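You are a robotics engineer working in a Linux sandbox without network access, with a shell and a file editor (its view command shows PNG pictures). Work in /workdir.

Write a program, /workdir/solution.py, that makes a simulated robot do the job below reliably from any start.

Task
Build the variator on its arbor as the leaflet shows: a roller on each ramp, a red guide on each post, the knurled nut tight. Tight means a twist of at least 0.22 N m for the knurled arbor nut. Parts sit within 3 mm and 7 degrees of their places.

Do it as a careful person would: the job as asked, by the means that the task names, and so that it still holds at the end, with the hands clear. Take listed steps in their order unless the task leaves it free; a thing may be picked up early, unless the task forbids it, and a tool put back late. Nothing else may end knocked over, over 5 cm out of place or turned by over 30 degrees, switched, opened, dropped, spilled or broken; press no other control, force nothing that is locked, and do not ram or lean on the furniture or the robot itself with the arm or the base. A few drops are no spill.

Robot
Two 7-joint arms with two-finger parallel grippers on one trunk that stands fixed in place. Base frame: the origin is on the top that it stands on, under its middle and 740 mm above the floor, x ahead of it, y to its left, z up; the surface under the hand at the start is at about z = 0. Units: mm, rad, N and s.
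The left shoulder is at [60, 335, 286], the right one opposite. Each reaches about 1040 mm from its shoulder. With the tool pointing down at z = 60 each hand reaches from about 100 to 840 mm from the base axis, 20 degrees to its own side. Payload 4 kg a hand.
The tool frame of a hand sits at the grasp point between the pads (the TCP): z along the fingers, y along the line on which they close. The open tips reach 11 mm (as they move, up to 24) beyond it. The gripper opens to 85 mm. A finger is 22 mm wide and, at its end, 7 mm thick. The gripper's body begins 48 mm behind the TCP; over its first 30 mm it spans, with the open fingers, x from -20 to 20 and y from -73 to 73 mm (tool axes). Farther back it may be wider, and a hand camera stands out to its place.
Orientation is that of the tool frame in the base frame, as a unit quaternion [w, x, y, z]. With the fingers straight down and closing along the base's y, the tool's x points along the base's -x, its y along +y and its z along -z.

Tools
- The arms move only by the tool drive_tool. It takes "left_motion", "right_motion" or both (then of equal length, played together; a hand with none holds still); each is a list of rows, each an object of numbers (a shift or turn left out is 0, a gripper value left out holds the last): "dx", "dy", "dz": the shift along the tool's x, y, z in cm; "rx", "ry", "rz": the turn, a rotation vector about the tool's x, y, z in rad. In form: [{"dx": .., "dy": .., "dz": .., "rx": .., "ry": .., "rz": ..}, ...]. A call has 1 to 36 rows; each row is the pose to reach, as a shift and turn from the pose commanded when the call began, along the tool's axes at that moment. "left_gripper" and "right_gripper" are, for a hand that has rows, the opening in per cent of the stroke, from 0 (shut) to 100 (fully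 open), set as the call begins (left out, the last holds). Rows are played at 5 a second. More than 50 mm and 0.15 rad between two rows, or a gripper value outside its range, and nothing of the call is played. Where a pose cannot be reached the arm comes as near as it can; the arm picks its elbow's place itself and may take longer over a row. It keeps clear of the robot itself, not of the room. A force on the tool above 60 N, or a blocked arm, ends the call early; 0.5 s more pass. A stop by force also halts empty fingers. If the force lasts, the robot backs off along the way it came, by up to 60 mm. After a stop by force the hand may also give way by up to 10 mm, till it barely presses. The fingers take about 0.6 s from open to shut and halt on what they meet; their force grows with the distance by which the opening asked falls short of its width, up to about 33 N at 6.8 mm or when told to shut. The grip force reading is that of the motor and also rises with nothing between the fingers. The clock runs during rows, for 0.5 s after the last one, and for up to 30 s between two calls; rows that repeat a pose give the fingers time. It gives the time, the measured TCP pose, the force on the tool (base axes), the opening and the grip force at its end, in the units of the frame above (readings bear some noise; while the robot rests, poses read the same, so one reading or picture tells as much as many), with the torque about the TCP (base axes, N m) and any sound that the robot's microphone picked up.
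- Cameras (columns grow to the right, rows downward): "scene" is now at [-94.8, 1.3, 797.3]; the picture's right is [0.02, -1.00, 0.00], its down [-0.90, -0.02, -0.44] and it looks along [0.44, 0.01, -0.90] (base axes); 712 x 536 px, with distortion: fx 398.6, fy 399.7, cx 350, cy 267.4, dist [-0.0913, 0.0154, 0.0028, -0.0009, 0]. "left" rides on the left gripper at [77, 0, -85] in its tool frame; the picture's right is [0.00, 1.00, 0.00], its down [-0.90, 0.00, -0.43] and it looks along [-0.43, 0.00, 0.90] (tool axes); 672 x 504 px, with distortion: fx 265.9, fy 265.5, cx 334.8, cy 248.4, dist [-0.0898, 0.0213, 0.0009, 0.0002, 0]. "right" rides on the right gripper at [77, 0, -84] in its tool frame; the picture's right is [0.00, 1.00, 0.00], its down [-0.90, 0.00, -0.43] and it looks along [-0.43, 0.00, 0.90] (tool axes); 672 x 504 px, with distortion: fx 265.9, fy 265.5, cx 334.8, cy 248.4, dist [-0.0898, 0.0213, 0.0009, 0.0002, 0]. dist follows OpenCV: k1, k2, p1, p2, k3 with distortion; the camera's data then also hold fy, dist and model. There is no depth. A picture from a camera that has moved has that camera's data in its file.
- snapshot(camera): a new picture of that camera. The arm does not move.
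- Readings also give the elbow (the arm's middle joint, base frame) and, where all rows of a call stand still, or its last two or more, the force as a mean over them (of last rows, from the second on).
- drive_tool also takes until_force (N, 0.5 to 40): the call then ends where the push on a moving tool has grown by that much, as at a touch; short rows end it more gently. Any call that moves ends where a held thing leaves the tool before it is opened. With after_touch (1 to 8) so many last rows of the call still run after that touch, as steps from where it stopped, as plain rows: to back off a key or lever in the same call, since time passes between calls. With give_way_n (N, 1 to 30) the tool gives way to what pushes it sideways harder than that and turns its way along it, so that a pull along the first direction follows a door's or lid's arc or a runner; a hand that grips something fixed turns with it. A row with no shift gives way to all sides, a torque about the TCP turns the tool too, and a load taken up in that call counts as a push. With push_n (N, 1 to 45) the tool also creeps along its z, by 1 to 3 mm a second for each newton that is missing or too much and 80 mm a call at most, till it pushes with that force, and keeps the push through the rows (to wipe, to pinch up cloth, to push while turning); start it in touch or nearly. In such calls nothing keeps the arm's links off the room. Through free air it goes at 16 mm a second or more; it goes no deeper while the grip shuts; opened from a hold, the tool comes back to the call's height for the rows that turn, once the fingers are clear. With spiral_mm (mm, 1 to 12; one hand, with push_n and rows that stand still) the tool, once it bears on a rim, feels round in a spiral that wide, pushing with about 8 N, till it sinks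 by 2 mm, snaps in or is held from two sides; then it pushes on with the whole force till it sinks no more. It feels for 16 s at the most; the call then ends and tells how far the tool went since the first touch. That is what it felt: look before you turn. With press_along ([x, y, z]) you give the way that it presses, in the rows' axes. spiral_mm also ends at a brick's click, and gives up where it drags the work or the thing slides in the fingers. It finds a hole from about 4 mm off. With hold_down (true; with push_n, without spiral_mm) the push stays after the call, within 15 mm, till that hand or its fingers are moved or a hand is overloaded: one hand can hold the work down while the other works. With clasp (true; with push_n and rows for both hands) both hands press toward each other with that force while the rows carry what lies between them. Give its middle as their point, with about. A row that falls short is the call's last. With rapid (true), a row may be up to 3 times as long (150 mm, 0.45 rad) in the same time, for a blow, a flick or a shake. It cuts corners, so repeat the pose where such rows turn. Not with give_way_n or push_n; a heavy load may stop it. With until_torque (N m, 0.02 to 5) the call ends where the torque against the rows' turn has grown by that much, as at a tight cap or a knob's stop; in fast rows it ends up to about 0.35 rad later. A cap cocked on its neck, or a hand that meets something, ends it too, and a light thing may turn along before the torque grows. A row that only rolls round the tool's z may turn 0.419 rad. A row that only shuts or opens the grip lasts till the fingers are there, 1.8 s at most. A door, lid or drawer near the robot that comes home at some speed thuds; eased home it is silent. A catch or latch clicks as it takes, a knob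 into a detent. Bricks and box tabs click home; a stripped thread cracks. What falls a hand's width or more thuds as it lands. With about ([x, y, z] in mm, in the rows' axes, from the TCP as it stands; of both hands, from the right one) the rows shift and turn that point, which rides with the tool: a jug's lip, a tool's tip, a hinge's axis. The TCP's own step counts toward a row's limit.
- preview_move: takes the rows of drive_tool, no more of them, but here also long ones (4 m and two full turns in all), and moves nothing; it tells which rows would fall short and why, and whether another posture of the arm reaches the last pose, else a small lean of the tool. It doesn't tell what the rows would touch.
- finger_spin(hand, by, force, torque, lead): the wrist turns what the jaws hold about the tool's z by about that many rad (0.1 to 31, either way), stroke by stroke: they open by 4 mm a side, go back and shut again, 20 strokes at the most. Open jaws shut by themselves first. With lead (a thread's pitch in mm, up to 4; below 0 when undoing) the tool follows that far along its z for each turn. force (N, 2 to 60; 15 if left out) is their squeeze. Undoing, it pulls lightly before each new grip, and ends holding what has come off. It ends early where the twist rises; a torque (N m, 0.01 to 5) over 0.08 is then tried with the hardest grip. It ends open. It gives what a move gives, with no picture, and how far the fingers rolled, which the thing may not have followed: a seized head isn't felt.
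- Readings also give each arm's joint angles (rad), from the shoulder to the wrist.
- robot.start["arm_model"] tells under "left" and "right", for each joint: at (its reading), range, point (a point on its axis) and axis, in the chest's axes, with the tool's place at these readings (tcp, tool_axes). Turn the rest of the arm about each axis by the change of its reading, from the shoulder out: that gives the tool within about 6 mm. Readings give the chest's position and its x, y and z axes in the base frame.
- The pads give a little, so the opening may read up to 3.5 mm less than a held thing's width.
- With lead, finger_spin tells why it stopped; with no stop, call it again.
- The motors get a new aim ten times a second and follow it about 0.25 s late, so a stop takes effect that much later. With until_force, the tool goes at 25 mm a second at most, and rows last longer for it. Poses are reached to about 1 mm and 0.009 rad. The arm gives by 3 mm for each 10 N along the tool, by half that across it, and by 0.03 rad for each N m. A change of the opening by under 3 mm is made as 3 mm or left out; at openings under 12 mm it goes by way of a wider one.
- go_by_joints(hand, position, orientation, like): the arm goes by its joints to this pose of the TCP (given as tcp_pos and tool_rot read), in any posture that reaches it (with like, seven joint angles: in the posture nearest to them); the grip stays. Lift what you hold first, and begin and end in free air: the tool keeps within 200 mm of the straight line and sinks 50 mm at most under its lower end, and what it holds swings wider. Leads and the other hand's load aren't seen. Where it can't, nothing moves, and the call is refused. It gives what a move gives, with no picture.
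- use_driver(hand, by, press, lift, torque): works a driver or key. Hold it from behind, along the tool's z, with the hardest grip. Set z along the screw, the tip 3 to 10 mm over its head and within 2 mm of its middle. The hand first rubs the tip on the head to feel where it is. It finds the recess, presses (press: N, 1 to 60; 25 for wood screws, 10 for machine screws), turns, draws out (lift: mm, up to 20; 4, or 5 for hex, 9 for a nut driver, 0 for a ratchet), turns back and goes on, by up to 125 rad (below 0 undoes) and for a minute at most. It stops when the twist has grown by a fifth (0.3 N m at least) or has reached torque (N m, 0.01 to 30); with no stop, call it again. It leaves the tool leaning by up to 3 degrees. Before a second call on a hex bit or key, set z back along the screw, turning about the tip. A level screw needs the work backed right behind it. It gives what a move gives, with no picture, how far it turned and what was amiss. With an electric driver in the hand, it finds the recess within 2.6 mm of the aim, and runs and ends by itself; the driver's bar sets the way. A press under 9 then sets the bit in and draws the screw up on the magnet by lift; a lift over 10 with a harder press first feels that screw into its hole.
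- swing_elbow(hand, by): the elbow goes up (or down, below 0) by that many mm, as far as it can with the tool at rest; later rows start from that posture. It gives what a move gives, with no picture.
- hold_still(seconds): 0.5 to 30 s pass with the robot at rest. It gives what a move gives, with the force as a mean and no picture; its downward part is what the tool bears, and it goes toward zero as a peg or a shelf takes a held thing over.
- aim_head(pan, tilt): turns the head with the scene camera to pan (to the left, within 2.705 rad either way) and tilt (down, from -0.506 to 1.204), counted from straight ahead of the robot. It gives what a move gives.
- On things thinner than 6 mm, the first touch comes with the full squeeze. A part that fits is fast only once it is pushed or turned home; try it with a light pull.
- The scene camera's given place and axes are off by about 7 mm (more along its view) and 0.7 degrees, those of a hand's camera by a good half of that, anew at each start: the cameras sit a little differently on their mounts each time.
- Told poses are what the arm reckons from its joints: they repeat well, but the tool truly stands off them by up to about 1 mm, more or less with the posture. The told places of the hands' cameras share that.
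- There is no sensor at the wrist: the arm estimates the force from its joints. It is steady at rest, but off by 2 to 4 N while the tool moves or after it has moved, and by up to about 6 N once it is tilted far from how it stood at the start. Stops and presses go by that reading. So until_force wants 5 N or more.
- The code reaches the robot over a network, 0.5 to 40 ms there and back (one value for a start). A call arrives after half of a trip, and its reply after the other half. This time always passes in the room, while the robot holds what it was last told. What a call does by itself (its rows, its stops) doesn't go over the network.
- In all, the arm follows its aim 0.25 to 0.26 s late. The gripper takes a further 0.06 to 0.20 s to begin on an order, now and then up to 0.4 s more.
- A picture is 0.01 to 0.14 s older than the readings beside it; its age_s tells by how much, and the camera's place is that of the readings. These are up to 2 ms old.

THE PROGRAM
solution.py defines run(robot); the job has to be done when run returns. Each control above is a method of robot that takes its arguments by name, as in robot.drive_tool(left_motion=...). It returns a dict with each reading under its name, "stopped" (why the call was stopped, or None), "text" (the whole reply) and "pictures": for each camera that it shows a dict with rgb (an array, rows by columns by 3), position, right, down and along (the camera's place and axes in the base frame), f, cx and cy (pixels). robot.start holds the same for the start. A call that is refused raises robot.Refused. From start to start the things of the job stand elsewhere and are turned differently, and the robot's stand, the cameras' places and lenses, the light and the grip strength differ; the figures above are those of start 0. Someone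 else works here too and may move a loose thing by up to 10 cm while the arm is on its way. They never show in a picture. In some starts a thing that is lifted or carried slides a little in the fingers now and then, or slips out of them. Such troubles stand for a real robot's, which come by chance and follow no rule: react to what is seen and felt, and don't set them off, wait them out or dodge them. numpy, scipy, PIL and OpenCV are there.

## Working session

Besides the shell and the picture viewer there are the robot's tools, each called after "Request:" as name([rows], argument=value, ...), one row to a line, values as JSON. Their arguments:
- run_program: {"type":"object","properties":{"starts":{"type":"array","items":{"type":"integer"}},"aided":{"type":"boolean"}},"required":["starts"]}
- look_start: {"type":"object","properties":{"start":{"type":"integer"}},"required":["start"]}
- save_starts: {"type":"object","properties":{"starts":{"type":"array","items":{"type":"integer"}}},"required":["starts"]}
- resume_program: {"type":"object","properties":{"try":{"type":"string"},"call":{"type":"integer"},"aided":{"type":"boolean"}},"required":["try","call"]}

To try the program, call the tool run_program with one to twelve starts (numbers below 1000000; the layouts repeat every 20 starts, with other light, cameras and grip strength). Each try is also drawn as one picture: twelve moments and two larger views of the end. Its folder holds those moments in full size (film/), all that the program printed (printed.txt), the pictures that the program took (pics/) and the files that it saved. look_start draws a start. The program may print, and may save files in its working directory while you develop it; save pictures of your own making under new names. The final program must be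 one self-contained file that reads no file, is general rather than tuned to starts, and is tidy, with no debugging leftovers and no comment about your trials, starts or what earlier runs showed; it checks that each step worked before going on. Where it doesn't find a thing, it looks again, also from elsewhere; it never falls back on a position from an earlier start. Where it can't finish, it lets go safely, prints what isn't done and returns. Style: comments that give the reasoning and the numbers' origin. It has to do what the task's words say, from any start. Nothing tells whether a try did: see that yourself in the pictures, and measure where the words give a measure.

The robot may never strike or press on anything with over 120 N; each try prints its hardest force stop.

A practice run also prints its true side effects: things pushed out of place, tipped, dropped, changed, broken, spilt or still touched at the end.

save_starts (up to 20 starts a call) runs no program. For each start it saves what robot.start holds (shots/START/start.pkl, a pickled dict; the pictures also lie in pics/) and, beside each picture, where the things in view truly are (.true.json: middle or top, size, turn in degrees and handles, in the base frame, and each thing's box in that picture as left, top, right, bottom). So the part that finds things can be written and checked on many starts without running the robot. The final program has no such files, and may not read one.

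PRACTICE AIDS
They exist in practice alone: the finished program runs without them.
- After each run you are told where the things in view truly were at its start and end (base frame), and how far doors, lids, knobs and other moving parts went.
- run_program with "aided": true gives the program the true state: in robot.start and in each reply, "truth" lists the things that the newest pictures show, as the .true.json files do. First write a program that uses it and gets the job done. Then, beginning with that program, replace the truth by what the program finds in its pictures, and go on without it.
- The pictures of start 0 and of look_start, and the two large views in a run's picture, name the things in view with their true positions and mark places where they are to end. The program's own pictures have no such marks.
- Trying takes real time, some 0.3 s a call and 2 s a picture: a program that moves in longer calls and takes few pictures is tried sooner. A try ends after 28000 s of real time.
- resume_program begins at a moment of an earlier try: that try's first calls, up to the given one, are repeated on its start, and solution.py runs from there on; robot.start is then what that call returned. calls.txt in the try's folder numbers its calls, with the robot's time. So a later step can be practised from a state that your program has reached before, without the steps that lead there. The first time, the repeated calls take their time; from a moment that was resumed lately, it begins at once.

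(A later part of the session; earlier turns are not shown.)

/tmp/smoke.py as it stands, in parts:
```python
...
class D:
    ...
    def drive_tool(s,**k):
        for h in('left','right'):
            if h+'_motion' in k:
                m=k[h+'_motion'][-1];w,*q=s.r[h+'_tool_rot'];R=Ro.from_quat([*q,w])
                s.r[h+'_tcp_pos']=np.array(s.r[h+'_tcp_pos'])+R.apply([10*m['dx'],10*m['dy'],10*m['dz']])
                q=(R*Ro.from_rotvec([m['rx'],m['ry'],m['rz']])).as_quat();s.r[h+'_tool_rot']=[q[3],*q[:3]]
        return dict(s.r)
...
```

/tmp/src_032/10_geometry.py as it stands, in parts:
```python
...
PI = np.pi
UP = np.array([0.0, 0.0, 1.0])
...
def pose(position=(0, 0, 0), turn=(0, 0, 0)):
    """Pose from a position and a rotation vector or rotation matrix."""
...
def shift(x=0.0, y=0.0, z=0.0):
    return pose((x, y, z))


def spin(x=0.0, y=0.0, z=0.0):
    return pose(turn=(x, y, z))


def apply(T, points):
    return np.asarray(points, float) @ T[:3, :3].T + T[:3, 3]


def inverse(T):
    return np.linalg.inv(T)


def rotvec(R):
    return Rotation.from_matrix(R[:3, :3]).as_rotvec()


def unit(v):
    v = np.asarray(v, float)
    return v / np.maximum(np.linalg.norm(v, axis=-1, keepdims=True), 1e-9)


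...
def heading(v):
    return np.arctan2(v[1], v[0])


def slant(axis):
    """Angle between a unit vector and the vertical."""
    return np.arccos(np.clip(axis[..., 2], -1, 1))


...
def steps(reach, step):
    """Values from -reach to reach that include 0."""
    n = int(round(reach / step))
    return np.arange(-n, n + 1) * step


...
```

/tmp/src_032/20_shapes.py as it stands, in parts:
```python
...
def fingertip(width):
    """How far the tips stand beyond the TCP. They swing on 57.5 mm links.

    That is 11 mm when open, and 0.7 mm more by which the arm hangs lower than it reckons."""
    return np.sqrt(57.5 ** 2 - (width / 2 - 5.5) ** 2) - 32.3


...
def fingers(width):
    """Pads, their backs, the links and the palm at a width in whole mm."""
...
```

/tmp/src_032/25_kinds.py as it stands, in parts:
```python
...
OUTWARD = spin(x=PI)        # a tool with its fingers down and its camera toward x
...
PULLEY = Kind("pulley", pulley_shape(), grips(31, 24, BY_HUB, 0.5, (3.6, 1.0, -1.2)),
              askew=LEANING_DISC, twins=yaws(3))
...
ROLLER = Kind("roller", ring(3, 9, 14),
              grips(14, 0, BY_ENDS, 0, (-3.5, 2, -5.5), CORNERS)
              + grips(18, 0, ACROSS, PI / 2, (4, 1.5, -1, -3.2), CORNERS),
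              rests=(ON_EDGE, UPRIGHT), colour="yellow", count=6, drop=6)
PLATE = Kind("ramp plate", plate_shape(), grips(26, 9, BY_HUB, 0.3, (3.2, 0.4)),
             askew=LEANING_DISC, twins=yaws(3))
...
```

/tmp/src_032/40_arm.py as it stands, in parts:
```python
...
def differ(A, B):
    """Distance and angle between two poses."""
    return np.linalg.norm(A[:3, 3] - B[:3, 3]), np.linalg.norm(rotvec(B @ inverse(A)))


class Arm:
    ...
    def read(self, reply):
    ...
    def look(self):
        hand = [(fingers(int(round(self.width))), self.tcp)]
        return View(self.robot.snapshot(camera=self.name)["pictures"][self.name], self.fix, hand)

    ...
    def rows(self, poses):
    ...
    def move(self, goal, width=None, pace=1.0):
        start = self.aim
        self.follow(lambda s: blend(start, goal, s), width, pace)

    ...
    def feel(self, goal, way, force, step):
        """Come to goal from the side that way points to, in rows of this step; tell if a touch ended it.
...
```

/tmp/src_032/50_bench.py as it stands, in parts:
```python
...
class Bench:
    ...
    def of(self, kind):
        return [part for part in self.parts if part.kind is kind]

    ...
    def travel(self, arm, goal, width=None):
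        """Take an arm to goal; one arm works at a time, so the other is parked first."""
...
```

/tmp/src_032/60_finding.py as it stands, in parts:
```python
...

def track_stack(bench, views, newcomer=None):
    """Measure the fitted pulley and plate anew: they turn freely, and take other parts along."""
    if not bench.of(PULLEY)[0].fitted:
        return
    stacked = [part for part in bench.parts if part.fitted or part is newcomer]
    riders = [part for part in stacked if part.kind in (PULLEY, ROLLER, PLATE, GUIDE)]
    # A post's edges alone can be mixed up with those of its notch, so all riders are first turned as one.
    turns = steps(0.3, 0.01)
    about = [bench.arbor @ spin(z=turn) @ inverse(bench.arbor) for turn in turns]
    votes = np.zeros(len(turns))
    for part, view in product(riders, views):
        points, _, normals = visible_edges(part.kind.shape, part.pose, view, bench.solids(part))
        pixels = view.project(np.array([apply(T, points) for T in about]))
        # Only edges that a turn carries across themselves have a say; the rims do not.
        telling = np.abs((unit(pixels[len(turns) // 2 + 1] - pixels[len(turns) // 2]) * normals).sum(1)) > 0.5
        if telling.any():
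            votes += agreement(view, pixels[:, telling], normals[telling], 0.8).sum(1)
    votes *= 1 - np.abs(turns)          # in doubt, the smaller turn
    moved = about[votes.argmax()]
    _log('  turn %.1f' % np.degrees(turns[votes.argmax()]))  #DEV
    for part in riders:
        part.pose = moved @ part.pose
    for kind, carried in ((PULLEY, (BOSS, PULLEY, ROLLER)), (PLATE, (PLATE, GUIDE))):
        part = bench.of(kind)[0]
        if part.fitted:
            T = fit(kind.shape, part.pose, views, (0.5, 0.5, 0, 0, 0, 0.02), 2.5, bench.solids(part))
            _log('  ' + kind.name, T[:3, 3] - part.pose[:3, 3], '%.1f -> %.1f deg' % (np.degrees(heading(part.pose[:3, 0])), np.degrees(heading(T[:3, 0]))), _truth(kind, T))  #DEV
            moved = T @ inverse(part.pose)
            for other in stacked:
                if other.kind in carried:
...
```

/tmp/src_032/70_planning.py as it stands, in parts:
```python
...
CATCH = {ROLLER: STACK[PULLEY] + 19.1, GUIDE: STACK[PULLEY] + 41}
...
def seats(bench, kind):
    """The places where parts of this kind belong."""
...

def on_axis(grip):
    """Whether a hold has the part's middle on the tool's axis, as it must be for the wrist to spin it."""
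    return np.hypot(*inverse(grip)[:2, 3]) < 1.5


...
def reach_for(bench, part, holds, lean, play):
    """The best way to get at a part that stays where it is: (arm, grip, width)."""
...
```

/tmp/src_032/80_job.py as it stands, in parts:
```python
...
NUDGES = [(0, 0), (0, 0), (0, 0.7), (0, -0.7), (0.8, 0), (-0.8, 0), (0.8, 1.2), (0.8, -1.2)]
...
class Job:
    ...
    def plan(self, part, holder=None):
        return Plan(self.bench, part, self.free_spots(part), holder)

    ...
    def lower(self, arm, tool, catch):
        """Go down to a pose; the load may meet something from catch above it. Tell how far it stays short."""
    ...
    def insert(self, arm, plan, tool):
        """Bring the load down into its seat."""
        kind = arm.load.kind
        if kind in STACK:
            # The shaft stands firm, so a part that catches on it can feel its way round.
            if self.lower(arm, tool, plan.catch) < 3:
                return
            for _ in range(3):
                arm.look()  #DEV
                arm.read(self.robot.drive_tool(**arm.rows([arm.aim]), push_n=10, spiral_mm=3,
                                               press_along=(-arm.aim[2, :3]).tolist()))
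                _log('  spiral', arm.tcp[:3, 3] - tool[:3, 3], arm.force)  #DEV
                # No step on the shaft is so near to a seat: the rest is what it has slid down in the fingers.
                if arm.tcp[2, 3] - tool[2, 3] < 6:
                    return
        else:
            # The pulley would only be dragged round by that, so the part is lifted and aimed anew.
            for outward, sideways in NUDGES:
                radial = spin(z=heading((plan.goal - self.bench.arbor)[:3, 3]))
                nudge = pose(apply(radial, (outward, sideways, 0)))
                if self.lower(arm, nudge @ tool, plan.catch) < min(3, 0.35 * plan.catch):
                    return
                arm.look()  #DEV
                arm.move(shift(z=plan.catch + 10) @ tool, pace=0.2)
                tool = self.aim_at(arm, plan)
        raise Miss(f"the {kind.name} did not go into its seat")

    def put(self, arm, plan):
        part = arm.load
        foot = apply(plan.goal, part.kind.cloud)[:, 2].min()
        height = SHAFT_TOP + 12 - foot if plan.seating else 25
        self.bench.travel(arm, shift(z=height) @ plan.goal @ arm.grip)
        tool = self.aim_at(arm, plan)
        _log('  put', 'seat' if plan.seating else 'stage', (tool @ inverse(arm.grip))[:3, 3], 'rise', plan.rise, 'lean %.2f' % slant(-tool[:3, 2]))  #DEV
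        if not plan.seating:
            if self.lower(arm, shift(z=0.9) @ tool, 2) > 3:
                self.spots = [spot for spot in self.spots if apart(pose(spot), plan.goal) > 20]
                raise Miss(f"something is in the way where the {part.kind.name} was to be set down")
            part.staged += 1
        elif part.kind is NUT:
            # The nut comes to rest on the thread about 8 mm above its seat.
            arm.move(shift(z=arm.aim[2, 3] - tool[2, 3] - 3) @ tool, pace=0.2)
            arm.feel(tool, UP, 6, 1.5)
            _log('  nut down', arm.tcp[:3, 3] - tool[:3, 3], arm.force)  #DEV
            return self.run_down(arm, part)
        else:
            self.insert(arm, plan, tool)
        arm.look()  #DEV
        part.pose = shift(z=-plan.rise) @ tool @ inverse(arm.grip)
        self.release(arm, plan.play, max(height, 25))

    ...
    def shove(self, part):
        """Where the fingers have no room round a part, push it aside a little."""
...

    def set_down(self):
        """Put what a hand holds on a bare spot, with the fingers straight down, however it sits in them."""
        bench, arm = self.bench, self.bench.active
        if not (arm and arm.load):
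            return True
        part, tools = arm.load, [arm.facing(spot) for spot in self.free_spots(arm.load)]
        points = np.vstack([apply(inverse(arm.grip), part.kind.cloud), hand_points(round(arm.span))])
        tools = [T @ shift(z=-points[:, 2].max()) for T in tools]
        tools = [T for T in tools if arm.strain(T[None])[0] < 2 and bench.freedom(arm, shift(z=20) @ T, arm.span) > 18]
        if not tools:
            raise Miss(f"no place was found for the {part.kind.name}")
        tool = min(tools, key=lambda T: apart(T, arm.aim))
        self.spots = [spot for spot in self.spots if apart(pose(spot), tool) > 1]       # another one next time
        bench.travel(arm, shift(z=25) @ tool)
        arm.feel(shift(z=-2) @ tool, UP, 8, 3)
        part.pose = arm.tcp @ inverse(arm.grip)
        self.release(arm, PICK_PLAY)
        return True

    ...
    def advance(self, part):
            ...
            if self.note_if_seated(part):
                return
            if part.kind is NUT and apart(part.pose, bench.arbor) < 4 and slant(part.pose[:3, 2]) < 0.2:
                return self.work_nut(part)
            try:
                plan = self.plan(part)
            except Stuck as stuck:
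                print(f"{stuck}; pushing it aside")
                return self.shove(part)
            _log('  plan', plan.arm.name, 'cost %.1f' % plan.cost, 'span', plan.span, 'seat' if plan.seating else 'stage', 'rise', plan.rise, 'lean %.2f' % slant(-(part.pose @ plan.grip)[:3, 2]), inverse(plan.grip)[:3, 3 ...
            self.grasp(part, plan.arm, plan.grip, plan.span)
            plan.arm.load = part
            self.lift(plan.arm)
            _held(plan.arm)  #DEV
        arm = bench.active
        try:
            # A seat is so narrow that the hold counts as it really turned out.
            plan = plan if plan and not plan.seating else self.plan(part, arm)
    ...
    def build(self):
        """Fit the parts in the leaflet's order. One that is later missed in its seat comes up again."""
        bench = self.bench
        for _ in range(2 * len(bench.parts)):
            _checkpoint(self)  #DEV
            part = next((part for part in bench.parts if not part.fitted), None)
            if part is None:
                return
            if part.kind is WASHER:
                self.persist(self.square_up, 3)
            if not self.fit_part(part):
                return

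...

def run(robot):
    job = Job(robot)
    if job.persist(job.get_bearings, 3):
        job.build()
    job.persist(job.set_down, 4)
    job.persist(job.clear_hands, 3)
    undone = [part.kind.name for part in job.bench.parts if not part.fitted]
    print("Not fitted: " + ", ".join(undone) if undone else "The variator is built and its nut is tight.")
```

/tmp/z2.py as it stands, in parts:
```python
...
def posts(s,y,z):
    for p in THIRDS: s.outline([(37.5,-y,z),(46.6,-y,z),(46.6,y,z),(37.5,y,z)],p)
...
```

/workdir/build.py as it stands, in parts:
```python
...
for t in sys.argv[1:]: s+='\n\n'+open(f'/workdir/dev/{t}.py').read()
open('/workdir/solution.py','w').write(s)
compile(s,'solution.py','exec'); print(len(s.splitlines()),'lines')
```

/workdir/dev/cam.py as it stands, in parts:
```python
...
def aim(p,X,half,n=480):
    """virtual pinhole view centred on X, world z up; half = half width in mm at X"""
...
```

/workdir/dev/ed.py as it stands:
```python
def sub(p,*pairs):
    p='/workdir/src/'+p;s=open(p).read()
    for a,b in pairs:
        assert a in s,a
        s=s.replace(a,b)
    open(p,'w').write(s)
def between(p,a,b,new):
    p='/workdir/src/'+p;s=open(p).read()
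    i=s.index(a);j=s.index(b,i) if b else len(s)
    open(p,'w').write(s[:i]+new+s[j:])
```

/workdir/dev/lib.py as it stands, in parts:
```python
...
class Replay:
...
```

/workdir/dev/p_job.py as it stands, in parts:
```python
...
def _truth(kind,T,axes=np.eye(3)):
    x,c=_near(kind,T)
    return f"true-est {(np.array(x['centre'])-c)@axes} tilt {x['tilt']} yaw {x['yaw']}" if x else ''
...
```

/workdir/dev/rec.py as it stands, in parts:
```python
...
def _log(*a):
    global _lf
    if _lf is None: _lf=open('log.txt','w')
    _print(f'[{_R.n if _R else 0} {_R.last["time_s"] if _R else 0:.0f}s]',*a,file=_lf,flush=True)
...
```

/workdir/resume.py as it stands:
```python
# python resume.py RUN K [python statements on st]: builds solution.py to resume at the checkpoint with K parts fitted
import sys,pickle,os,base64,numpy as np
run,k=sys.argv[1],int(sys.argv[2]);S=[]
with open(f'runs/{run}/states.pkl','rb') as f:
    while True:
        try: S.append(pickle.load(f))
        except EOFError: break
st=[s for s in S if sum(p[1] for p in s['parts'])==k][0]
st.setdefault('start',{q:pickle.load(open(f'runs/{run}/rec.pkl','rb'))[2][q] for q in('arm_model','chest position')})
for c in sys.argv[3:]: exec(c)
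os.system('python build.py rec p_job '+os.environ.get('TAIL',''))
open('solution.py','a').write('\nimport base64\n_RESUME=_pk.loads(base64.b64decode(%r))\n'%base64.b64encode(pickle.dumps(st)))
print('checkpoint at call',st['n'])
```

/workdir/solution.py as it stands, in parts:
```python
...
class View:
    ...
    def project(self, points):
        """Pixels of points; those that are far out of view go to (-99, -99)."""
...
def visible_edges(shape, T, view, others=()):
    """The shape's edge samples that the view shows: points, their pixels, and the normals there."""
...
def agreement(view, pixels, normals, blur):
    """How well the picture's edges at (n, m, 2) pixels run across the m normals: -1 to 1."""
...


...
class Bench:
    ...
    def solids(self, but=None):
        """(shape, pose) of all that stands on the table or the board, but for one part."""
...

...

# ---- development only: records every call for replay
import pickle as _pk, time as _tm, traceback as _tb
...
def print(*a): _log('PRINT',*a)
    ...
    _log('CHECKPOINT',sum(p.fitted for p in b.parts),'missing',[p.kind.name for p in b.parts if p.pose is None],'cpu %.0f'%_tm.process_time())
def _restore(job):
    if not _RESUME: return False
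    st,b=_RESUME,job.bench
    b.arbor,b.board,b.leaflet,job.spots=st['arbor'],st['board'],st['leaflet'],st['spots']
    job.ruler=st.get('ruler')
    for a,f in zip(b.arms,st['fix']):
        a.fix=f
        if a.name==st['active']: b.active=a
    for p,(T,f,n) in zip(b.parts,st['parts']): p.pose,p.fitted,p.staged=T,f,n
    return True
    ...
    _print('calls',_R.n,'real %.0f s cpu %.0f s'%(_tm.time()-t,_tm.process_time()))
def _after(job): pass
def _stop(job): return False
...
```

```bash
cd /workdir; python - <<'E'
exec(open('dev/ed.py').read())
sub('80_job.py',
('''            for outward, sideways in NUDGES:
''','''            for tried, (outward, sideways) in enumerate(NUDGES):
'''),
('''                if self.lower(arm, nudge @ tool, plan.catch) < min(3, 0.35 * plan.catch):
                    return
''','''                # A roller dips only 2 to 3 mm between its walls before it is let go, hardly more than its height
                # in the fingers is in doubt. So at first it counts as in only if it goes beyond the aim.
                margin = -0.2 if kind is ROLLER and tried < 4 else min(3, 0.35 * plan.catch)
                if self.lower(arm, nudge @ tool, plan.catch) < margin:
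                    return
'''),
('''    def set_down(self):
''','''    def draw_out(self, roller):
        """Stand a wedged roller on the wall beside its pocket, where there is room for the fingers.

        A push would only turn the pulley. Under a light press that binds on its boss, and shut fingers can
        draw the roller's top toward its low end. At 23 mm from the axis they pass between hub and posts."""
        bench, pulley = self.bench, self.bench.of(PULLEY)[0]
        radial = pose(pulley.pose[:3, 3] * (1, 1, 0), (0, 0, heading((roller.pose - pulley.pose)[:3, 3])))
        side = -1 if roller.pose[:3, 2] @ radial[:3, 1] > 0 else 1
        above = radial @ shift(23, -4 * side, apply(roller.pose, ROLLER.cloud)[:, 2].max() + fingertip(0) + 3)
        holds = [(inverse(roller.pose) @ above @ spin(z=roll) @ OUTWARD, 0, 0) for roll in (PI / 2, -PI / 2)]
        arm, grip, _ = reach_for(bench, roller, holds, 0.1, 0)
        bench.travel(arm, shift(z=30) @ roller.pose @ grip, 0)
        arm.feel(shift(z=-6) @ roller.pose @ grip, UP, 6, 2)
        # The wall's middle is 30 degrees away, and the more the roller leans, the more way it takes to right it.
        rest = PI / 6 + 0.35 * slant(roller.pose[:3, 2])
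        roller.pose = radial @ spin(z=side * PI / 6) @ shift(26, 0, CATCH[ROLLER] + 7)
        for _ in range(8):
            # The pulley may still turn along, so it is watched, in steps small enough to follow it.
            before, turn = inverse(pulley.pose) @ arm.tcp, side * min(0.2, rest)
            poses = [radial @ spin(z=turn * k / 6) @ inverse(radial) @ arm.aim for k in range(1, 7)]
            arm.read(self.robot.drive_tool(**arm.rows(poses), push_n=7))
            track_stack(bench, [arm.look()], roller)
            rest -= side * rotvec(inverse(pulley.pose) @ arm.tcp @ inverse(before))[2]
            _log('  draw', side, 'rest %.2f' % rest, apply(inverse(radial) @ arm.tcp, (0, 0, fingertip(0))), arm.force, _truth(ROLLER, roller.pose))  #DEV
            if rest < 0.03:
                break
        arm.move(shift(z=35) @ arm.aim, pace=0.2)

    def set_down(self):
'''),
('''                return self.shove(part)
''','''                return self.draw_out(part) if wedged(bench, part) else self.shove(part)
'''))
sub('70_planning.py',
('''def on_axis(grip):
''','''def wedged(bench, part):
    """Whether a part is a roller that lies in the mouth of a pocket, over 18 degrees askew."""
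    return part.kind is ROLLER and any(differ(part.pose, seat)[0] < 8 and abs(part.pose[:3, 2] @ seat[:3, 2]) < 0.95
                                       for seat in seats(bench, ROLLER))


def on_axis(grip):
'''))
E
cat > dev/p_cock.py <<'E'
# lets each roller go once on a pocket's wall, so that it cocks
_ins=Job.insert
def _insert(self,arm,plan,tool):
    p=arm.load
    if p.kind is ROLLER and not hasattr(p,'cocked'):
        p.cocked=True; k=self.bench.of(ROLLER).index(p)
        radial=spin(z=heading((plan.goal-self.bench.arbor)[:3,3]))
        _log('COCK',self.lower(arm,pose(apply(radial,(0,_COCK[k],plan.catch+1.0)))@tool,plan.catch))
        return
    return _ins(self,arm,plan,tool)
Job.insert=_insert
_COCK=[2.5,2.5,-2.5,-2.5,2.5,-2.5]
_fp=Job.fit_part
Job.fit_part=lambda self,part: part.kind is not PLATE and _fp(self,part)
E
TAIL=p_cock python resume.py 031_start210 3
```

```text
2241 lines
checkpoint at call 215
```

```bash
cd /workdir; python - <<'E'
exec(open('dev/ed.py').read())
sub('80_job.py',
('''        roller.pose = radial @ spin(z=side * PI / 6) @ shift(26, 0, CATCH[ROLLER] + 7)
''','''        on_wall = inverse(pulley.pose) @ radial @ spin(z=side * PI / 6) @ shift(26, 0, CATCH[ROLLER] + 7)
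'''),
('track_stack(bench, [arm.look()], roller)','track_stack(bench, [arm.look()])'),
('''                break
        arm.move(shift(z=35)''','''                break
        roller.pose = pulley.pose @ on_wall
        arm.move(shift(z=35)'''))
E
TAIL=p_cock python resume.py 031_start210 3
```

```text
2242 lines
checkpoint at call 215
```

Request:
resume_program(try="031_start210", call=215, aided=true)

```text
start 210: the program ran to its end; ended at 1502 s after 1054 calls; force stops 0; side effects: none; picture: runs/042_start210/film.png
truly, at the start (base frame, mm): brass spacer middle [265.0, 230.0, 23.0], turned -90.0 degrees; drive boss middle [214.0, 210.0, 29.0], turned 36.0 degrees; variator pulley middle [395.0, 280.0, 33.0], turned -90.0 degrees; roller weight middle [255.0, -40.0, 21.0], turned -90.0 degrees; roller weight middle [255.0, -95.0, 21.0], turned -90.0 degrees; roller weight middle [255.0, -150.0, 21.0], turned -90.0 degrees; roller weight middle [310.0, -40.0, 21.0], turned -90.0 degrees; roller weight middle [310.0, -95.0, 21.0], turned -90.0 degrees; roller weight middle [310.0, -150.0, 21.0], turned -90.0 degrees; ramp plate middle [415.0, -80.0, 26.0], turned -90.0 degrees; slide guide middle [181.0, 14.0, 9.0], turned -38.0 degrees; slide guide middle [299.0, 0.0, 21.0], turned -143.0 degrees; slide guide middle [537.0, -217.0, 6.0], turned 31.0 degrees; arbor washer middle [435.0, -185.0, 22.0], turned -90.0 degrees; knurled arbor nut middle [179.0, 351.0, 8.0], turned 13.0 degrees; variator leaflet middle [609.0, 95.0, 133.0], turned -90.0 degrees
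truly, at the end (base frame, mm): drive boss middle [363.0, 41.0, 74.0], turned 26.0 degrees; variator pulley middle [363.0, 41.0, 78.0], turned -50.0 degrees; roller weight middle [257.0, -89.0, 21.0], turned -90.0 degrees; roller weight middle [388.0, 45.0, 80.0], turned 136.0 degrees; roller weight middle [355.0, 18.0, 77.0], turned 70.0 degrees; roller weight middle [347.0, 60.0, 77.0], turned -50.0 degrees; roller weight middle [339.0, 37.0, 77.0], turned 9.0 degrees; roller weight middle [379.0, 22.0, 77.0], turned -47.0 degrees; ramp plate middle [417.0, -128.0, 26.0], turned -90.0 degrees; slide guide middle [181.0, 14.0, 9.0], turned -38.0 degrees; slide guide middle [301.0, -48.0, 21.0], turned -143.0 degrees; slide guide middle [537.0, -217.0, 6.0], turned 31.0 degrees; arbor washer middle [437.0, -233.0, 22.0], turned -90.0 degrees; knurled arbor nut middle [179.0, 351.0, 8.0], turned 13.0 degrees
calls 1053 real 2077 s cpu 344 s
```

```bash
cd /workdir; grep -E "COCK|FOUND|PRINT|CHECK|  plan" runs/042_start210/log.txt | sed 's/no way was found to move the roller; //; s/FOUND roller//; s/  */ /g' | cut -c1-118 | head -120
```

```text
[0 272s] CHECKPOINT 3 missing [] cpu 1
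[10 278s] [ 312.14 -199.39 21. ] tilt 90 yaw 177.2 m 0.60 true-est [-0.14 0.39 0. ] tilt 90 yaw -90.0
[10 278s] plan right cost 3.0 span 14 seat rise 5.25 lean 0.26 [-4. -0. 28.68]
[24 296s] COCK -0.8202897403920701
[37 305s] [362. 13.37 80.12] tilt 40 yaw 1.9 m 0.70 true-est [-0. 0.63 -0.12] tilt 139 yaw -77.0
[37 305s] PRINT pushing it aside
[59 334s] [350.4 16.51 83.3 ] tilt 0 yaw 56.8 m 0.76 true-est [-0.4 1.49 -0.3 ] tilt 180 yaw -117.0
[59 334s] plan left cost 11.6 span 18 stage rise 0.75 lean 0.79 [ 4. -0. 26.09]
[76 363s] PRINT something is in the way where the roller was to be set down
[84 372s] PRINT something is in the way where the roller was to be set down
[92 380s] PRINT something is in the way where the roller was to be set down
[100 388s] PRINT something is in the way where the roller was to be set down
[108 396s] PRINT something is in the way where the roller was to be set down
[116 404s] PRINT something is in the way where the roller was to be set down
[140 434s] [ 467.17 -495.95 8.89] tilt 90 yaw -43.9 m 0.64 true-est [ 0.83 -0.05 0.11] tilt 90 yaw -135.0
[140 434s] plan right cost 2.5 span 14 seat rise 5.25 lean 0.00 [-4. -0. 28.68]
[158 457s] PRINT Looking for the roller all over the bench.
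[199 521s] [363.27 15.41 77.3 ] tilt 90 yaw 2.9 m 0.53 true-est [-0.27 0.59 -0.3 ] tilt 90 yaw -90.0
[199 521s] CHECKPOINT 4 missing [] cpu 72
[209 529s] [ 312.23 -145.71 21. ] tilt 90 yaw -1.0 m 0.55 true-est [-0.23 1.71 0. ] tilt 90 yaw -90.0
[209 529s] plan left cost 2.5 span 14 seat rise 5.25 lean 0.00 [ 4. 0. 28.68]
[223 546s] COCK -0.48119609253330964
[236 555s] [385.37 26.3 79.07] tilt 41 yaw 61.2 m 0.64 true-est [-1.37 1.7 0.93] tilt 138 yaw -27.0
[236 555s] PRINT pushing it aside
[258 585s] [377.65 19.6 83.3 ] tilt 0 yaw -151.2 m 0.70 true-est [-0.65 1.4 -0.3 ] tilt 180 yaw -60.0
[258 585s] plan right cost 14.9 span 18 stage rise 0.75 lean 0.52 [ 8. -0. 28.29]
[288 628s] [445.18 344.76 21. ] tilt 90 yaw -68.9 m 0.61 true-est [-0.18 1.24 0. ] tilt 90 yaw 22.0
[288 628s] plan left cost 3.1 span 14 seat rise 5.25 lean 0.00 [-4. -0. 28.68]
[342 685s] [342.93 51.58 77.3 ] tilt 90 yaw 62.6 m 0.53 true-est [-1.93 2.42 -0.3 ] tilt 90 yaw -28.0
[342 685s] CHECKPOINT 5 missing [] cpu 96
[352 692s] [312.68 -90.39 21. ] tilt 90 yaw 178.8 m 0.61 true-est [-0.68 1.39 0. ] tilt 90 yaw -90.0
[352 692s] plan left cost 2.5 span 14 seat rise 5.25 lean 0.00 [ 4. 0. 28.68]
[366 712s] COCK -0.77805084038431
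[379 720s] [386.22 26.44 79.01] tilt 49 yaw -122.6 m 0.63 true-est [-1.22 1.56 0.99] tilt 47 yaw -33.0
[379 720s] PRINT pushing it aside
[403 750s] [390.03 39.84 83.3 ] tilt 0 yaw -48.3 m 0.75 true-est [-1.03 1.16 -0.3 ] tilt 0 yaw 16.0
[403 750s] plan right cost 11.6 span 18 stage rise 0.75 lean 0.79 [ 4. -0. 26.09]
[410 767s] PRINT the roller is no longer seen where it was
[421 776s] [390.23 39.93 83.3 ] tilt 0 yaw -142.4 m 0.78 true-est [-1.23 1.07 -0.3 ] tilt 0 yaw 16.0
[421 776s] plan right cost 11.2 span 18 stage rise 0.0 lean 0.79 [ 4. -0. 28.29]
[428 788s] PRINT the jaws shut to 0 mm on the roller
[440 795s] [386.87 41.88 83.3 ] tilt 0 yaw 159.2 m 0.74 true-est [-0.87 1.12 -0.3 ] tilt 0 yaw 12.0
[440 795s] plan right cost 11.8 span 18 stage rise 0.75 lean 0.52 [-0. 0. 23.59]
[467 826s] [443.29 346.84 21. ] tilt 90 yaw -69.2 m 0.63 true-est [-0.29 1.16 0. ] tilt 90 yaw -158.0
[467 826s] plan left cost 3.1 span 14 seat rise 5.25 lean 0.00 [-4. -0. 28.68]
[503 868s] [361.74 64.31 77.3 ] tilt 90 yaw 3.5 m 0.49 true-est [ 0.26 1.69 -0.3 ] tilt 91 yaw 121.0
[503 868s] CHECKPOINT 6 missing [] cpu 121
[513 876s] [ 256.85 -200.24 21. ] tilt 90 yaw 179.7 m 0.52 true-est [0.15 1.24 0. ] tilt 90 yaw -90.0
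[513 876s] plan left cost 2.6 span 14 seat rise 5.25 lean 0.00 [ 4. -0. 28.68]
[527 893s] COCK -0.9909126228565981
[540 901s] [385.11 26.1 78.76] tilt 48 yaw -123.5 m 0.59 true-est [-1.11 1.9 1.24] tilt 46 yaw -34.0
[540 901s] PRINT pushing it aside
[564 930s] [390.37 36.81 83.3 ] tilt 0 yaw -71.9 m 0.71 true-est [-1.37 1.19 -0.3 ] tilt 0 yaw 6.0
[564 930s] plan left cost 13.6 span 18 stage rise 0.0 lean 0.79 [ 8. -0. 23.59]
[592 967s] [ 172.84 -170.47 9. ] tilt 90 yaw -158.7 m 0.63 true-est [0.16 1.47 0. ] tilt 90 yaw 112.0
[592 967s] plan left cost 2.8 span 14 seat rise 5.25 lean 0.00 [-4. 0. 28.68]
[651 1026s] PRINT the roller did not go into its seat
[696 1064s] [343.14 28.47 77.3 ] tilt 90 yaw 116.4 m 0.46 true-est [-2.14 0.53 -0.3 ] tilt 90 yaw -154.0
[696 1064s] CHECKPOINT 7 missing [] cpu 146
[706 1070s] [ 257.32 -145.51 21. ] tilt 90 yaw -0.5 m 0.60 true-est [-0.32 1.51 0. ] tilt 90 yaw -90.0
[706 1070s] plan left cost 2.5 span 14 seat rise 5.25 lean 0.00 [ 4. -0. 28.68]
[720 1089s] COCK -0.9477298639681067
[733 1097s] [386.27 24.99 78.93] tilt 40 yaw 59.4 m 0.64 true-est [-1.27 2.01 1.07] tilt 139 yaw -29.0
[733 1097s] PRINT pushing it aside
[755 1128s] [376.87 16.04 83.3 ] tilt 0 yaw 171.2 m 0.72 true-est [-0.87 1.96 -0.3 ] tilt 180 yaw -71.0
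[755 1128s] plan right cost 11.8 span 18 stage rise 0.0 lean 0.79 [ 4. -0. 28.29]
[765 1148s] PRINT the roller has slipped out of the fingers
[776 1157s] [385.75 27.93 79.47] tilt 40 yaw 64.3 m 0.75 true-est [-0.75 1.07 0.53] tilt 138 yaw -101.0
[776 1157s] PRINT pushing it aside
[798 1184s] [378.94 19.59 83.3 ] tilt 0 yaw -2.4 m 0.74 true-est [-0.94 1.41 -0.3 ] tilt 180 yaw -150.0
[798 1184s] plan right cost 14.3 span 18 stage rise 0.75 lean 0.52 [ 8. -0. 28.29]
[805 1199s] PRINT the jaws shut to 0 mm on the roller
[817 1208s] [386.73 33.15 80.48] tilt 42 yaw 73.5 m 0.69 true-est [-0.73 0.85 -0.48] tilt 135 yaw -168.0
[817 1208s] PRINT pushing it aside
[839 1237s] [383.82 23.01 83.3 ] tilt 0 yaw -142.8 m 0.69 true-est [-0.82 0.99 -0.3 ] tilt 180 yaw 156.0
[839 1237s] plan right cost 11.1 span 18 stage rise 0.0 lean 0.79 [ 4. -0. 28.29]
[846 1248s] PRINT the jaws shut to 5 mm on the roller
[858 1257s] [384.3 26.84 83.3 ] tilt 0 yaw 19.8 m 0.75 true-est [-1.3 1.16 -0.3 ] tilt 180 yaw 139.0
[858 1257s] plan right cost 14.3 span 18 stage rise 0.75 lean 0.52 [ 8. 0. 28.29]
[865 1270s] PRINT the jaws shut to 0 mm on the roller
[877 1279s] [380.99 23.07 79.87] tilt 90 yaw 44.7 m 0.56 true-est [-0.99 0.93 -2.87] tilt 90 yaw -42.0
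[877 1279s] PRINT pushing it aside
[892 1298s] [380.36 21.15 77.3 ] tilt 90 yaw -137.8 m 0.65 true-est [-1.36 1.85 -0.3 ] tilt 90 yaw -46.0
[892 1298s] PRINT pushing it aside
[898 1310s] PRINT Looking for the roller all over the bench.
[951 1386s] [380.14 21.13 77.3 ] tilt 90 yaw -139.7 m 0.53 true-est [-1.14 0.87 -0.3 ] tilt 90 yaw -47.0
[951 1386s] PRINT pushing it aside
[951 1386s] PRINT no way was found to get at the roller
[962 1398s] [380.03 21.14 77.3 ] tilt 90 yaw -140.2 m 0.54 true-est [-1.03 0.86 -0.3 ] tilt 90 yaw -47.0
[962 1398s] PRINT pushing it aside
[962 1398s] PRINT no way was found to get at the roller
[973 1410s] [380.06 21.16 77.3 ] tilt 90 yaw 40.1 m 0.54 true-est [-1.06 0.84 -0.3 ] tilt 90 yaw -47.0
[973 1410s] PRINT pushing it aside
[973 1410s] PRINT no way was found to get at the roller
[984 1421s] [380.1 21.04 77.3 ] tilt 90 yaw 40.3 m 0.54 true-est [-1.1 0.96 -0.3 ] tilt 90 yaw -47.0
[984 1421s] PRINT pushing it aside
[984 1421s] PRINT no way was found to get at the roller
[995 1432s] [380.11 21.09 77.3 ] tilt 90 yaw -140.0 m 0.55 true-est [-1.11 0.91 -0.3 ] tilt 90 yaw -47.0
[995 1432s] PRINT pushing it aside
[995 1432s] PRINT no way was found to get at the roller
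[1006 1443s] [380.13 21.14 77.3 ] tilt 90 yaw 39.4 m 0.54 true-est [-1.13 0.86 -0.3 ] tilt 90 yaw -47.0
[1006 1443s] PRINT pushing it aside
[1006 1443s] PRINT no way was found to get at the roller
[1017 1454s] [380.14 21.17 77.3 ] tilt 90 yaw -140.4 m 0.54 true-est [-1.14 0.83 -0.3 ] tilt 90 yaw -47.0
[1017 1454s] PRINT pushing it aside
[1017 1454s] PRINT no way was found to get at the roller
[1028 1466s] [380.12 21.03 77.3 ] tilt 90 yaw 40.1 m 0.53 true-est [-1.12 0.97 -0.3 ] tilt 90 yaw -47.0
[1028 1466s] PRINT pushing it aside
[1028 1466s] PRINT no way was found to get at the roller
[1039 1477s] [380.12 21.16 77.3 ] tilt 90 yaw -139.9 m 0.53 true-est [-1.12 0.84 -0.3 ] tilt 90 yaw -47.0
[1039 1477s] PRINT pushing it aside
[1039 1477s] PRINT no way was found to get at the roller
[1050 1489s] [380.11 21.08 77.3 ] tilt 90 yaw 40.1 m 0.53 true-est [-1.11 0.92 -0.3 ] tilt 90 yaw -47.0
[1050 1489s] PRINT pushing it aside
[1050 1489s] PRINT no way was found to get at the roller
[1053 1502s] PRINT Not fitted: roller, roller, roller, roller, roller, roller, ramp plate, guide, guide, guide, washer
```

```bash
cd /workdir; L=runs/042_start210/log.txt; grep -E " pulley |draw" $L | sed 's/  */ /g; s/pulley \[[^]]*\]//; s/deg true-est \[[^]]*\] tilt 0//' | awk '{n=substr($1,2)+0} n>700 && n<900' | cut -c1-70; echo; awk '{n=substr($1,2)+0} n>=60 && n<=85' $L | sed 's/  */ /g' | cut -c1-150; echo; grep -E " down " $L | sed 's/  */ /g' | cut -c1-70 | awk '{n=substr($1,2)+0} n>290 && n<700'
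```

```text
[717 1083s]  -1.2 -> -1.4  yaw -91.0
[733 1097s]  -1.4 -> -1.2  yaw -91.0
[738 1114s]  -1.2 -> -1.4 deg true-est [-0.14 0.89 1. ] tilt 1 yaw -91
[738 1114s] draw -1 rest 0.57 [24.19 -0.24 89.76] [-1.5 -0.5 6.7] true
[740 1116s]  -2.0 -> -1.7 deg true-est [-0.11 0.61 1. ] tilt 1 yaw -92
[740 1116s] draw -1 rest 0.38 [24.1 -4.75 89.26] [2.3 0.8 6.1] true-es
[742 1118s]  -2.3 -> -2.5 deg true-est [0.03 0.62 1. ] tilt 1 yaw -92.
[742 1118s] draw -1 rest 0.19 [22.82 -8.92 89.06] [1.8 1.4 8.2] true-e
[744 1119s]  -3.6 -> -3.8 deg true-est [0.14 0.67 1. ] tilt 1 yaw -94.
[744 1119s] draw -1 rest 0.03 [ 20.42 -13.23 89.16] [0.4 1.8 7.7] true
[755 1128s]  -3.8 -> -4.2  yaw -94.0
[776 1157s]  3.8 -> 4.0  yaw -86.0
[781 1171s]  5.7 -> 4.3 deg true-est [0.19 0.26 1. ] tilt 1 yaw -86.0
[781 1171s] draw -1 rest 0.56 [23.84 0.34 88.16] [ 2.1 -1.9 6.3] true-
[783 1173s]  4.3 -> 3.6 deg true-est [-0.59 0.59 1. ] tilt 1 yaw -86.0
[783 1173s] draw -1 rest 0.38 [23.93 -3.67 88.16] [2.9 0. 6.5] true-es
[785 1175s]  3.1 -> 3.1 deg true-est [-0.57 1.03 1. ] tilt 1 yaw -87.0
[785 1175s] draw -1 rest 0.18 [22.28 -7.99 88.06] [ 2.4 -0.1 7.9] true
[787 1177s]  2.0 -> 2.4 deg true-est [-0.68 0.53 1. ] tilt 2 yaw -88.0
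[787 1177s] draw -1 rest 0.01 [ 20.62 -12.28 87.96] [ 2.4 -0.8 6.7] tr
[798 1184s]  -1.0 -> -0.8  yaw -91.0
[817 1208s]  15.8 -> 16.0  yaw -74.0
[822 1225s]  16.6 -> 16.3 deg true-est [-0.35 0.87 1. ] tilt 2 yaw -74
[822 1225s] draw -1 rest 0.58 [23.52 0.57 88.16] [ 1.7 -1. 5.7] true-e
[824 1227s]  16.3 -> 15.9 deg true-est [-0.17 0.7 1. ] tilt 1 yaw -74.
[824 1227s] draw -1 rest 0.38 [23.06 -4.13 88.16] [ 1.9 -1.6 6.7] true
[826 1229s]  15.3 -> 15.1 deg true-est [-0.18 0.6 1. ] tilt 1 yaw -75.
[826 1229s] draw -1 rest 0.20 [22.68 -6.95 88.06] [ 2. -0.3 6.8] true-
[828 1230s]  14.6 -> 14.9 deg true-est [-0.25 0.28 1. ] tilt 2 yaw -76
[828 1230s] draw -1 rest 0.00 [ 20.96 -12.13 87.86] [ 1.9 -0.7 7.1] tr
[839 1237s]  13.7 -> 14.0  yaw -76.0
[858 1257s]  22.0 -> 21.8  yaw -68.0
[877 1279s]  6.3 -> 6.8  yaw -45.0
[892 1298s]  5.1 -> 5.1  yaw -49.0

[66 349s] hover [-1.44 -2.84 0. ] score 0.40
[69 353s] grip [-0.68 -0.43 0.52] width 16.3 18 [-2.1 -1.3 1.9]
[70 355s] held true-est [-2.71 0.25 3.03] tilt 180 yaw -118.0 est tilt 0
[73 359s] load 0.36 [-0.1 -0.01 0.04] [ 0.01 0.46 -0.04] w 16.3
[73 359s] held true-est [-2. 1.9 4.52] tilt 90 yaw 133.0 est tilt 90
[73 359s] put stage [ 370.85 -228.72 21.75] rise 0.75 lean 0.78
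[75 362s] pause [0.01 0.89 4.7 ]
[76 363s] down False [-0.09 -0.11 3.3 ] [-0.7 0.9 8.9]
[76 363s] PRINT something is in the way where the roller was to be set down
[81 368s] load 0.27 [-0.07 -0.06 0.02] [-0.02 0.26 0.1 ] w 16.3
[81 368s] held true-est [-3.39 1.4 4.31] tilt 90 yaw -178.0 est tilt 90
[81 368s] put stage [ 495. -369. 9.] rise 0.0 lean 0.78
[83 371s] pause [ 0.51 -0. 5.23]
[84 372s] down False [ 1.01 -0.4 4.33] [-1.8 -0.6 4.9]
[84 372s] PRINT something is in the way where the roller was to be set down

[305 656s] down False [-0.51 -0.08 -0.07] [-2. -1.3 3. ]
[311 661s] down False [0.32 0.17 0.01] [0.2 0.3 2.8]
[317 666s] down False [-0.19 0.65 0.15] [-2.1 3.1 4.7]
[323 671s] down False [-1.36 0.35 0.26] [-3.6 1.9 4.7]
[329 676s] down False [-0.65 0.72 0.26] [-2.5 3. 5.9]
[366 712s] down False [-0.24 -0.1 -0.78] [-0.8 -0.8 1.3]
[454 816s] down False [-0.23 -0.4 -1.06] [ 0.5 -1.4 1. ]
[484 855s] down False [ 0.16 0.09 -0.02] [-2.6 0.3 5.9]
[490 860s] down False [ 0.28 0.07 -0.36] [-2. 1.4 4. ]
[527 893s] down False [ 0.12 -0.22 -0.99] [-1.4 -1.2 1.8]
[579 958s] down False [-0.1 -0.45 1.21] [0.4 1.5 4.3]
[606 987s] down False [ 0.7 -0.56 2.83] [-1.3 -0.9 7.9]
[612 992s] down False [ 0.14 -0.95 2.92] [-1.4 1.8 7.3]
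[618 997s] down False [ 0.16 -0.69 2.79] [-0.2 0.4 10.4]
[624 1002s] down False [ 0.43 -0.23 -0.06] [-2.3 -0.2 3.4]
[630 1008s] down False [ 0.55 -1.2 2.63] [-1.4 0.2 9.9]
[636 1014s] down False [-0.2 -0.74 2.88] [-2.2 1.4 11.3]
[642 1019s] down False [ 0.37 -0.21 3.04] [-3.6 1.5 9.2]
[648 1024s] down False [-0.27 -0. 2.71] [-1.4 0.9 9.4]
[659 1035s] down False [ 0.01 -0.87 2.63] [-1.7 1.1 10.5]
[665 1040s] down False [-0.42 -0.51 0.08] [-3.3 0.5 5.6]
[671 1045s] down False [-0.77 0.63 0.06] [-2.9 -0.6 6.2]
[677 1050s] down False [ 0.16 -0.65 0.25] [-3.7 1.7 4.4]
[683 1055s] down False [-0.09 -0.22 0.03] [-2.3 0.2 5.1]
```

```bash
cd /workdir; sed -n '/^def visible_edges/,$p' src/30_vision.py
```

```text
def visible_edges(shape, T, view, others=()):
    """The shape's edge samples that the view shows: points, their pixels, and the normals there."""
    eye = apply(inverse(T), view.eye)
    own, tangents = shape.edges(eye)
    free = ~shape.hides(own, eye, -0.25)
    points, tangents = apply(T, own[free]), tangents[free] @ T[:3, :3].T
    # An edge that points nearly at the camera has no usable direction in the picture.
    keep = view.sees(points, others) & (np.abs((unit(points - view.eye) * tangents).sum(1)) < 0.94)
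    points, tangents = points[keep], tangents[keep]
    pixels = view.project(points)
    return points, pixels, unit(view.project(points + 0.1 * tangents) - pixels)[:, ::-1] * [1, -1]


def agreement(view, pixels, normals, blur):
    """How well the picture's edges at (n, m, 2) pixels run across the m normals: -1 to 1."""
    x, y = normals.astype(np.float32).T
    field = sample(view.field(blur), pixels)
    return field[..., 0] * (x * x - y * y) + field[..., 1] * (2 * x * y)


def match(shape, T, views, others=()):
    """Share of the shape's edges that the views show in their places: about 0 to 1.

    The worse direction in each picture counts, so that one long edge of the board, say, makes no match."""
    total, count = 0.0, 20
    for view in views:
        _, pixels, normals = visible_edges(shape, T, view, others)
        found = agreement(view, pixels[None], normals, 0)[0] if len(pixels) else np.zeros(0)
        shown, due = normals.T * found @ normals, normals.T @ normals + 2 * np.eye(2)
        total += len(pixels) * (0.7 * eigvalsh(shown, due)[0] + 0.3 * np.trace(shown) / np.trace(due))
        count += len(pixels)
    return total / count


def search(shape, poses, offsets, views, blur, others=()):
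    """For each pose its best shift among the offsets: a list of (score, pose), best first."""
    middle = np.mean([T[:3, 3] for T in poses], axis=0)
    moves = [(view.project(middle + offsets) - view.project(middle))[:, None].astype(np.float32) for view in views]
    results = []
    for T in poses:
        total, count = np.zeros(len(offsets)), 10
        for view, move in zip(views, moves):
            _, pixels, normals = visible_edges(shape, T, view, others)
            if len(pixels):
                every = 1 + len(pixels) // 70
                total += every * agreement(view, pixels[::every].astype(np.float32) + move,
                                           normals[::every], blur).sum(1)
                count += len(pixels)
        best = total.argmax()
        results.append((total[best] / count, shift(*offsets[best]) @ T))
    return sorted(results, key=lambda r: -r[0])


def edge_offsets(view, pixels, normals, reach):
    """From each pixel along its normal: the way to the likeliest edge, and its weight (0 to 1)."""
    along = steps(reach + 1.5, 0.5)
    line = sample(view.smooth(), pixels[:, None] + along[:, None] * normals[:, None],
                  cv2.INTER_CUBIC)
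    slope = np.linalg.norm(line[:, 2:] - line[:, :-2], axis=2)
    before, at, after = slope[:, :-2], slope[:, 1:-1], slope[:, 2:]
    along = along[2:-2]
    merit = np.sqrt(at) * np.exp(-(along / reach) ** 2) * ((at >= before) & (at > after))
    pick = np.arange(len(pixels)), merit.argmax(1)
    before, at, after = before[pick], at[pick], after[pick]
    fine = 0.25 * (after - before) / np.maximum(2 * at - before - after, 1e-6)
    weight = (merit[pick] > 0) * at ** 2 / (at ** 2 + (8 + 3 * view.grain) ** 2)
    return along[pick[1]] + np.clip(fine, -0.25, 0.25), weight


def edge_equations(shape, T, view, reach, others=()):
    """Linear equations for a small motion of the shape (shift, turn about its origin; base axes).

    Gives rows, the offsets in pixels that they should make, and weights in which stray edges
    count little."""
    points, pixels, normals = visible_edges(shape, T, view, others)
    if not len(points):
        return np.zeros((0, 6)), np.zeros(0), np.zeros(0)
    offsets, weights = edge_offsets(view, pixels, normals, reach)
    pull = np.stack([((view.project(points + 0.1 * e) - pixels) * normals).sum(1) * 10
                     for e in np.eye(3)], 1)
    rows = np.hstack([pull, np.cross(points - T[:3, 3], pull)])
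    return rows, offsets, weights / (1 + (offsets / (0.45 * reach)) ** 2)


def fit(shape, T, views, slack, reach=3.0, others=(), axes=np.eye(3)):
    """Draw the shape onto the pictures' edges, starting up to reach pixels off.

    slack: how far it is expected to be off, as three shifts and three turns along axes."""
    basis = np.kron(np.eye(2), axes) * np.asarray(slack, float)
    moved = np.zeros(6)
    for now in np.r_[np.geomspace(reach, 1.5, 4), 1.5, 1.5]:
        rows, offsets, weights = map(np.concatenate, zip(
            *(edge_equations(shape, T, view, now, others) for view in views)))
        rows = rows @ basis
        # Neighbouring samples err together, so each counts as a measure good to one pixel.
        step = np.linalg.solve(rows.T * weights @ rows + np.eye(6), rows.T @ (weights * offsets) - moved)
        moved += step
        step = basis @ step
        T = pose(T[:3, 3] + step[:3], pose(turn=step[3:])[:3, :3] @ T[:3, :3])
    return T
```

```bash
cd /workdir; python - <<'E'
exec(open('dev/ed.py').read())
s=open('src/60_finding.py').read()
a=s.index("    # A post's edges alone can be mixed up"); b=s.index("    for part in riders:\n        part.pose = moved")
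s=s[:a]+'''    # A post's edges alone can be mixed up with those of its notch, so all riders are first turned as one.
    moved = common_turn(bench, riders, views)
    _log('  turn %.1f' % np.degrees(heading(moved[:3, 0])))  #DEV
'''+s[b:]
s=s.replace('''def track_stack(bench''','''def common_turn(bench, parts, views):
    """The turn about the arbor that the views show these parts to have made, up to 60 degrees either way."""
    # Which edges show, and how they run, is worked out anew for each of five ranges.
    turns = steps(0.86, 0.43)[:, None] + steps(0.21, 0.01)
    about = np.array([[bench.arbor @ spin(z=turn) @ inverse(bench.arbor) for turn in row] for row in turns])
    votes, middle = np.zeros(turns.shape), turns.shape[1] // 2
    for (moves, tally), part, view in product(zip(about, votes), parts, views):
        others = [(other.kind.shape, moves[middle] @ other.pose) for other in parts if other is not part]
        others += [thing for thing in bench.solids() if all(thing[1] is not other.pose for other in parts)]
        points, _, normals = visible_edges(part.kind.shape, moves[middle] @ part.pose, view, others)
        pixels = view.project(np.array([apply(T, points) for T in moves @ inverse(moves[middle])]))
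        # Only edges that a turn carries across themselves have a say; the rims do not.
        telling = np.abs((unit(pixels[middle + 1] - pixels[middle]) * normals).sum(1)) > 0.5
        if telling.any():
            tally += agreement(view, pixels[:, telling], normals[telling], 0.8).sum(1)
    votes *= np.maximum(1 - np.abs(turns), 0.65)        # in doubt, the smaller turn
    common_turn.peaks = votes.max(1) / votes.max()  #DEV
    return about[np.unravel_index(votes.argmax(), votes.shape)]


def track_stack(bench''')
open('src/60_finding.py','w').write(s)
sub('80_job.py',
('''            for tried, (outward, sideways) in enumerate(NUDGES):
''','''            shorts = []
            for outward, sideways in NUDGES:
'''),
('''                # A roller dips only 2 to 3 mm between its walls before it is let go, hardly more than its height
                # in the fingers is in doubt. So at first it counts as in only if it goes beyond the aim.
                margin = -0.2 if kind is ROLLER and tried < 4 else min(3, 0.35 * plan.catch)
                if self.lower(arm, nudge @ tool, plan.catch) < margin:
                    return
''','''                shorts.append(self.lower(arm, nudge @ tool, plan.catch))
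                # A roller dips only 2 to 3 mm between its walls before it is let go, hardly more than its height
                # is in doubt. So it has to pass the aim or an earlier try, until both sides have been tried.
                sure = kind is not ROLLER or shorts[-1] < max(-0.2, max(shorts) - 1.5) or len(shorts) > 4
                if sure and shorts[-1] < min(3, 0.35 * plan.catch):
                    return
'''),
('''            if self.lower(arm, shift(z=0.9) @ tool, 2) > 3:
''','''            # It may have slid by some millimetres unseen; a peg would hold it up by more.
            if self.lower(arm, shift(z=0.9) @ tool, 2) > 5:
'''))
E
grep -n "^def steps" -A6 src/10_geometry.py
cat > /tmp/t47.py <<'E'
import sys,time,re
run=sys.argv[1]
exec(open('/workdir/dev/lib.py').read())
new=open('/workdir/src/60_finding.py').read();new=new[new.index('def common_turn'):new.index('def track_stack')]
s=open(run+'/solution.py').read();tail=s[s.index('# ---- development only'):];s=s[:s.index('# ---- development only')]
G={};exec(s+new,G)
for n in('_nut','_held','_found','_checkpoint','print'): G[n]=lambda *a:None
G['_truth']=lambda *a:''
last={}
def lg(*a):
    if str(a[0]).startswith('  turn'):
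        old=float(a[0].split()[1]);far=np.delete(last['p'],2).max();R.append((old,last['t'],far,last['s']))
        if abs(old-last['t'])>0.7 or far>0.8: print(rp.n,'old',old,'new %.1f'%last['t'],last['p'],last['n'],flush=True)
G['_log']=lg;R=[]
ts=G['track_stack']
def track(bench,views,newcomer=None):
    if bench.of(G['PULLEY'])[0].fitted:
        riders=[p for p in bench.parts if (p.fitted or p is newcomer) and p.kind.name in('pulley','roller','ramp plate','guide')]
        t=time.time();T=G['common_turn'](bench,riders,views)
        last.update(t=np.degrees(heading(T[:3,0])),p=G['common_turn'].peaks,s=time.time()-t,n=(len(riders),len(views)))
    ts(bench,views,newcomer)
G['track_stack']=track
rp=Replay(run)
if '_RESUME=_pk.loads' in tail:
    G['_pk']=pickle;exec(tail[tail.index('def _restore'):tail.index('def run(robot)')]+tail[tail.index('def _after'):],G)
try: G['run'](rp)
except End: pass
R=np.array(R);print(rp.n,len(rp.R),len(R),'far',np.percentile(R[:,2],[50,90,100]),'time',R[:,3].mean(),R[:,3].max())
E
(python /tmp/t47.py runs/031_start210 > /tmp/o1.txt 2>&1; python /tmp/t47.py runs/031_start213 >> /tmp/o1.txt 2>&1) & timeout 570 python /tmp/t47.py runs/042_start210 > /tmp/o2.txt 2>&1; cat /tmp/o1.txt; head -20 /tmp/o2.txt; tail -1 /tmp/o2.txt
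```

```text
84:def steps(reach, step):
85-    """Values from -reach to reach that include 0."""
86-    n = int(round(reach / step))
87-    return np.arange(-n, n + 1) * step
88-
89-
90-# ---------------------------------------------------------------- shapes
Traceback (most recent call last):
  File "/tmp/t47.py", line 5, in <module>
    s=open(run+'/solution.py').read();tail=s[s.index('# ---- development only'):];s=s[:s.index('# ---- development only')]
           ~~~^~~~~~~~~~~~~~~
TypeError: unsupported operand type(s) for +: 'function' and 'str'
Traceback (most recent call last):
  File "/tmp/t47.py", line 5, in <module>
    s=open(run+'/solution.py').read();tail=s[s.index('# ---- development only'):];s=s[:s.index('# ---- development only')]
           ~~~^~~~~~~~~~~~~~~
TypeError: unsupported operand type(s) for +: 'function' and 'str'
TypeError: unsupported operand type(s) for +: 'function' and 'str'
```

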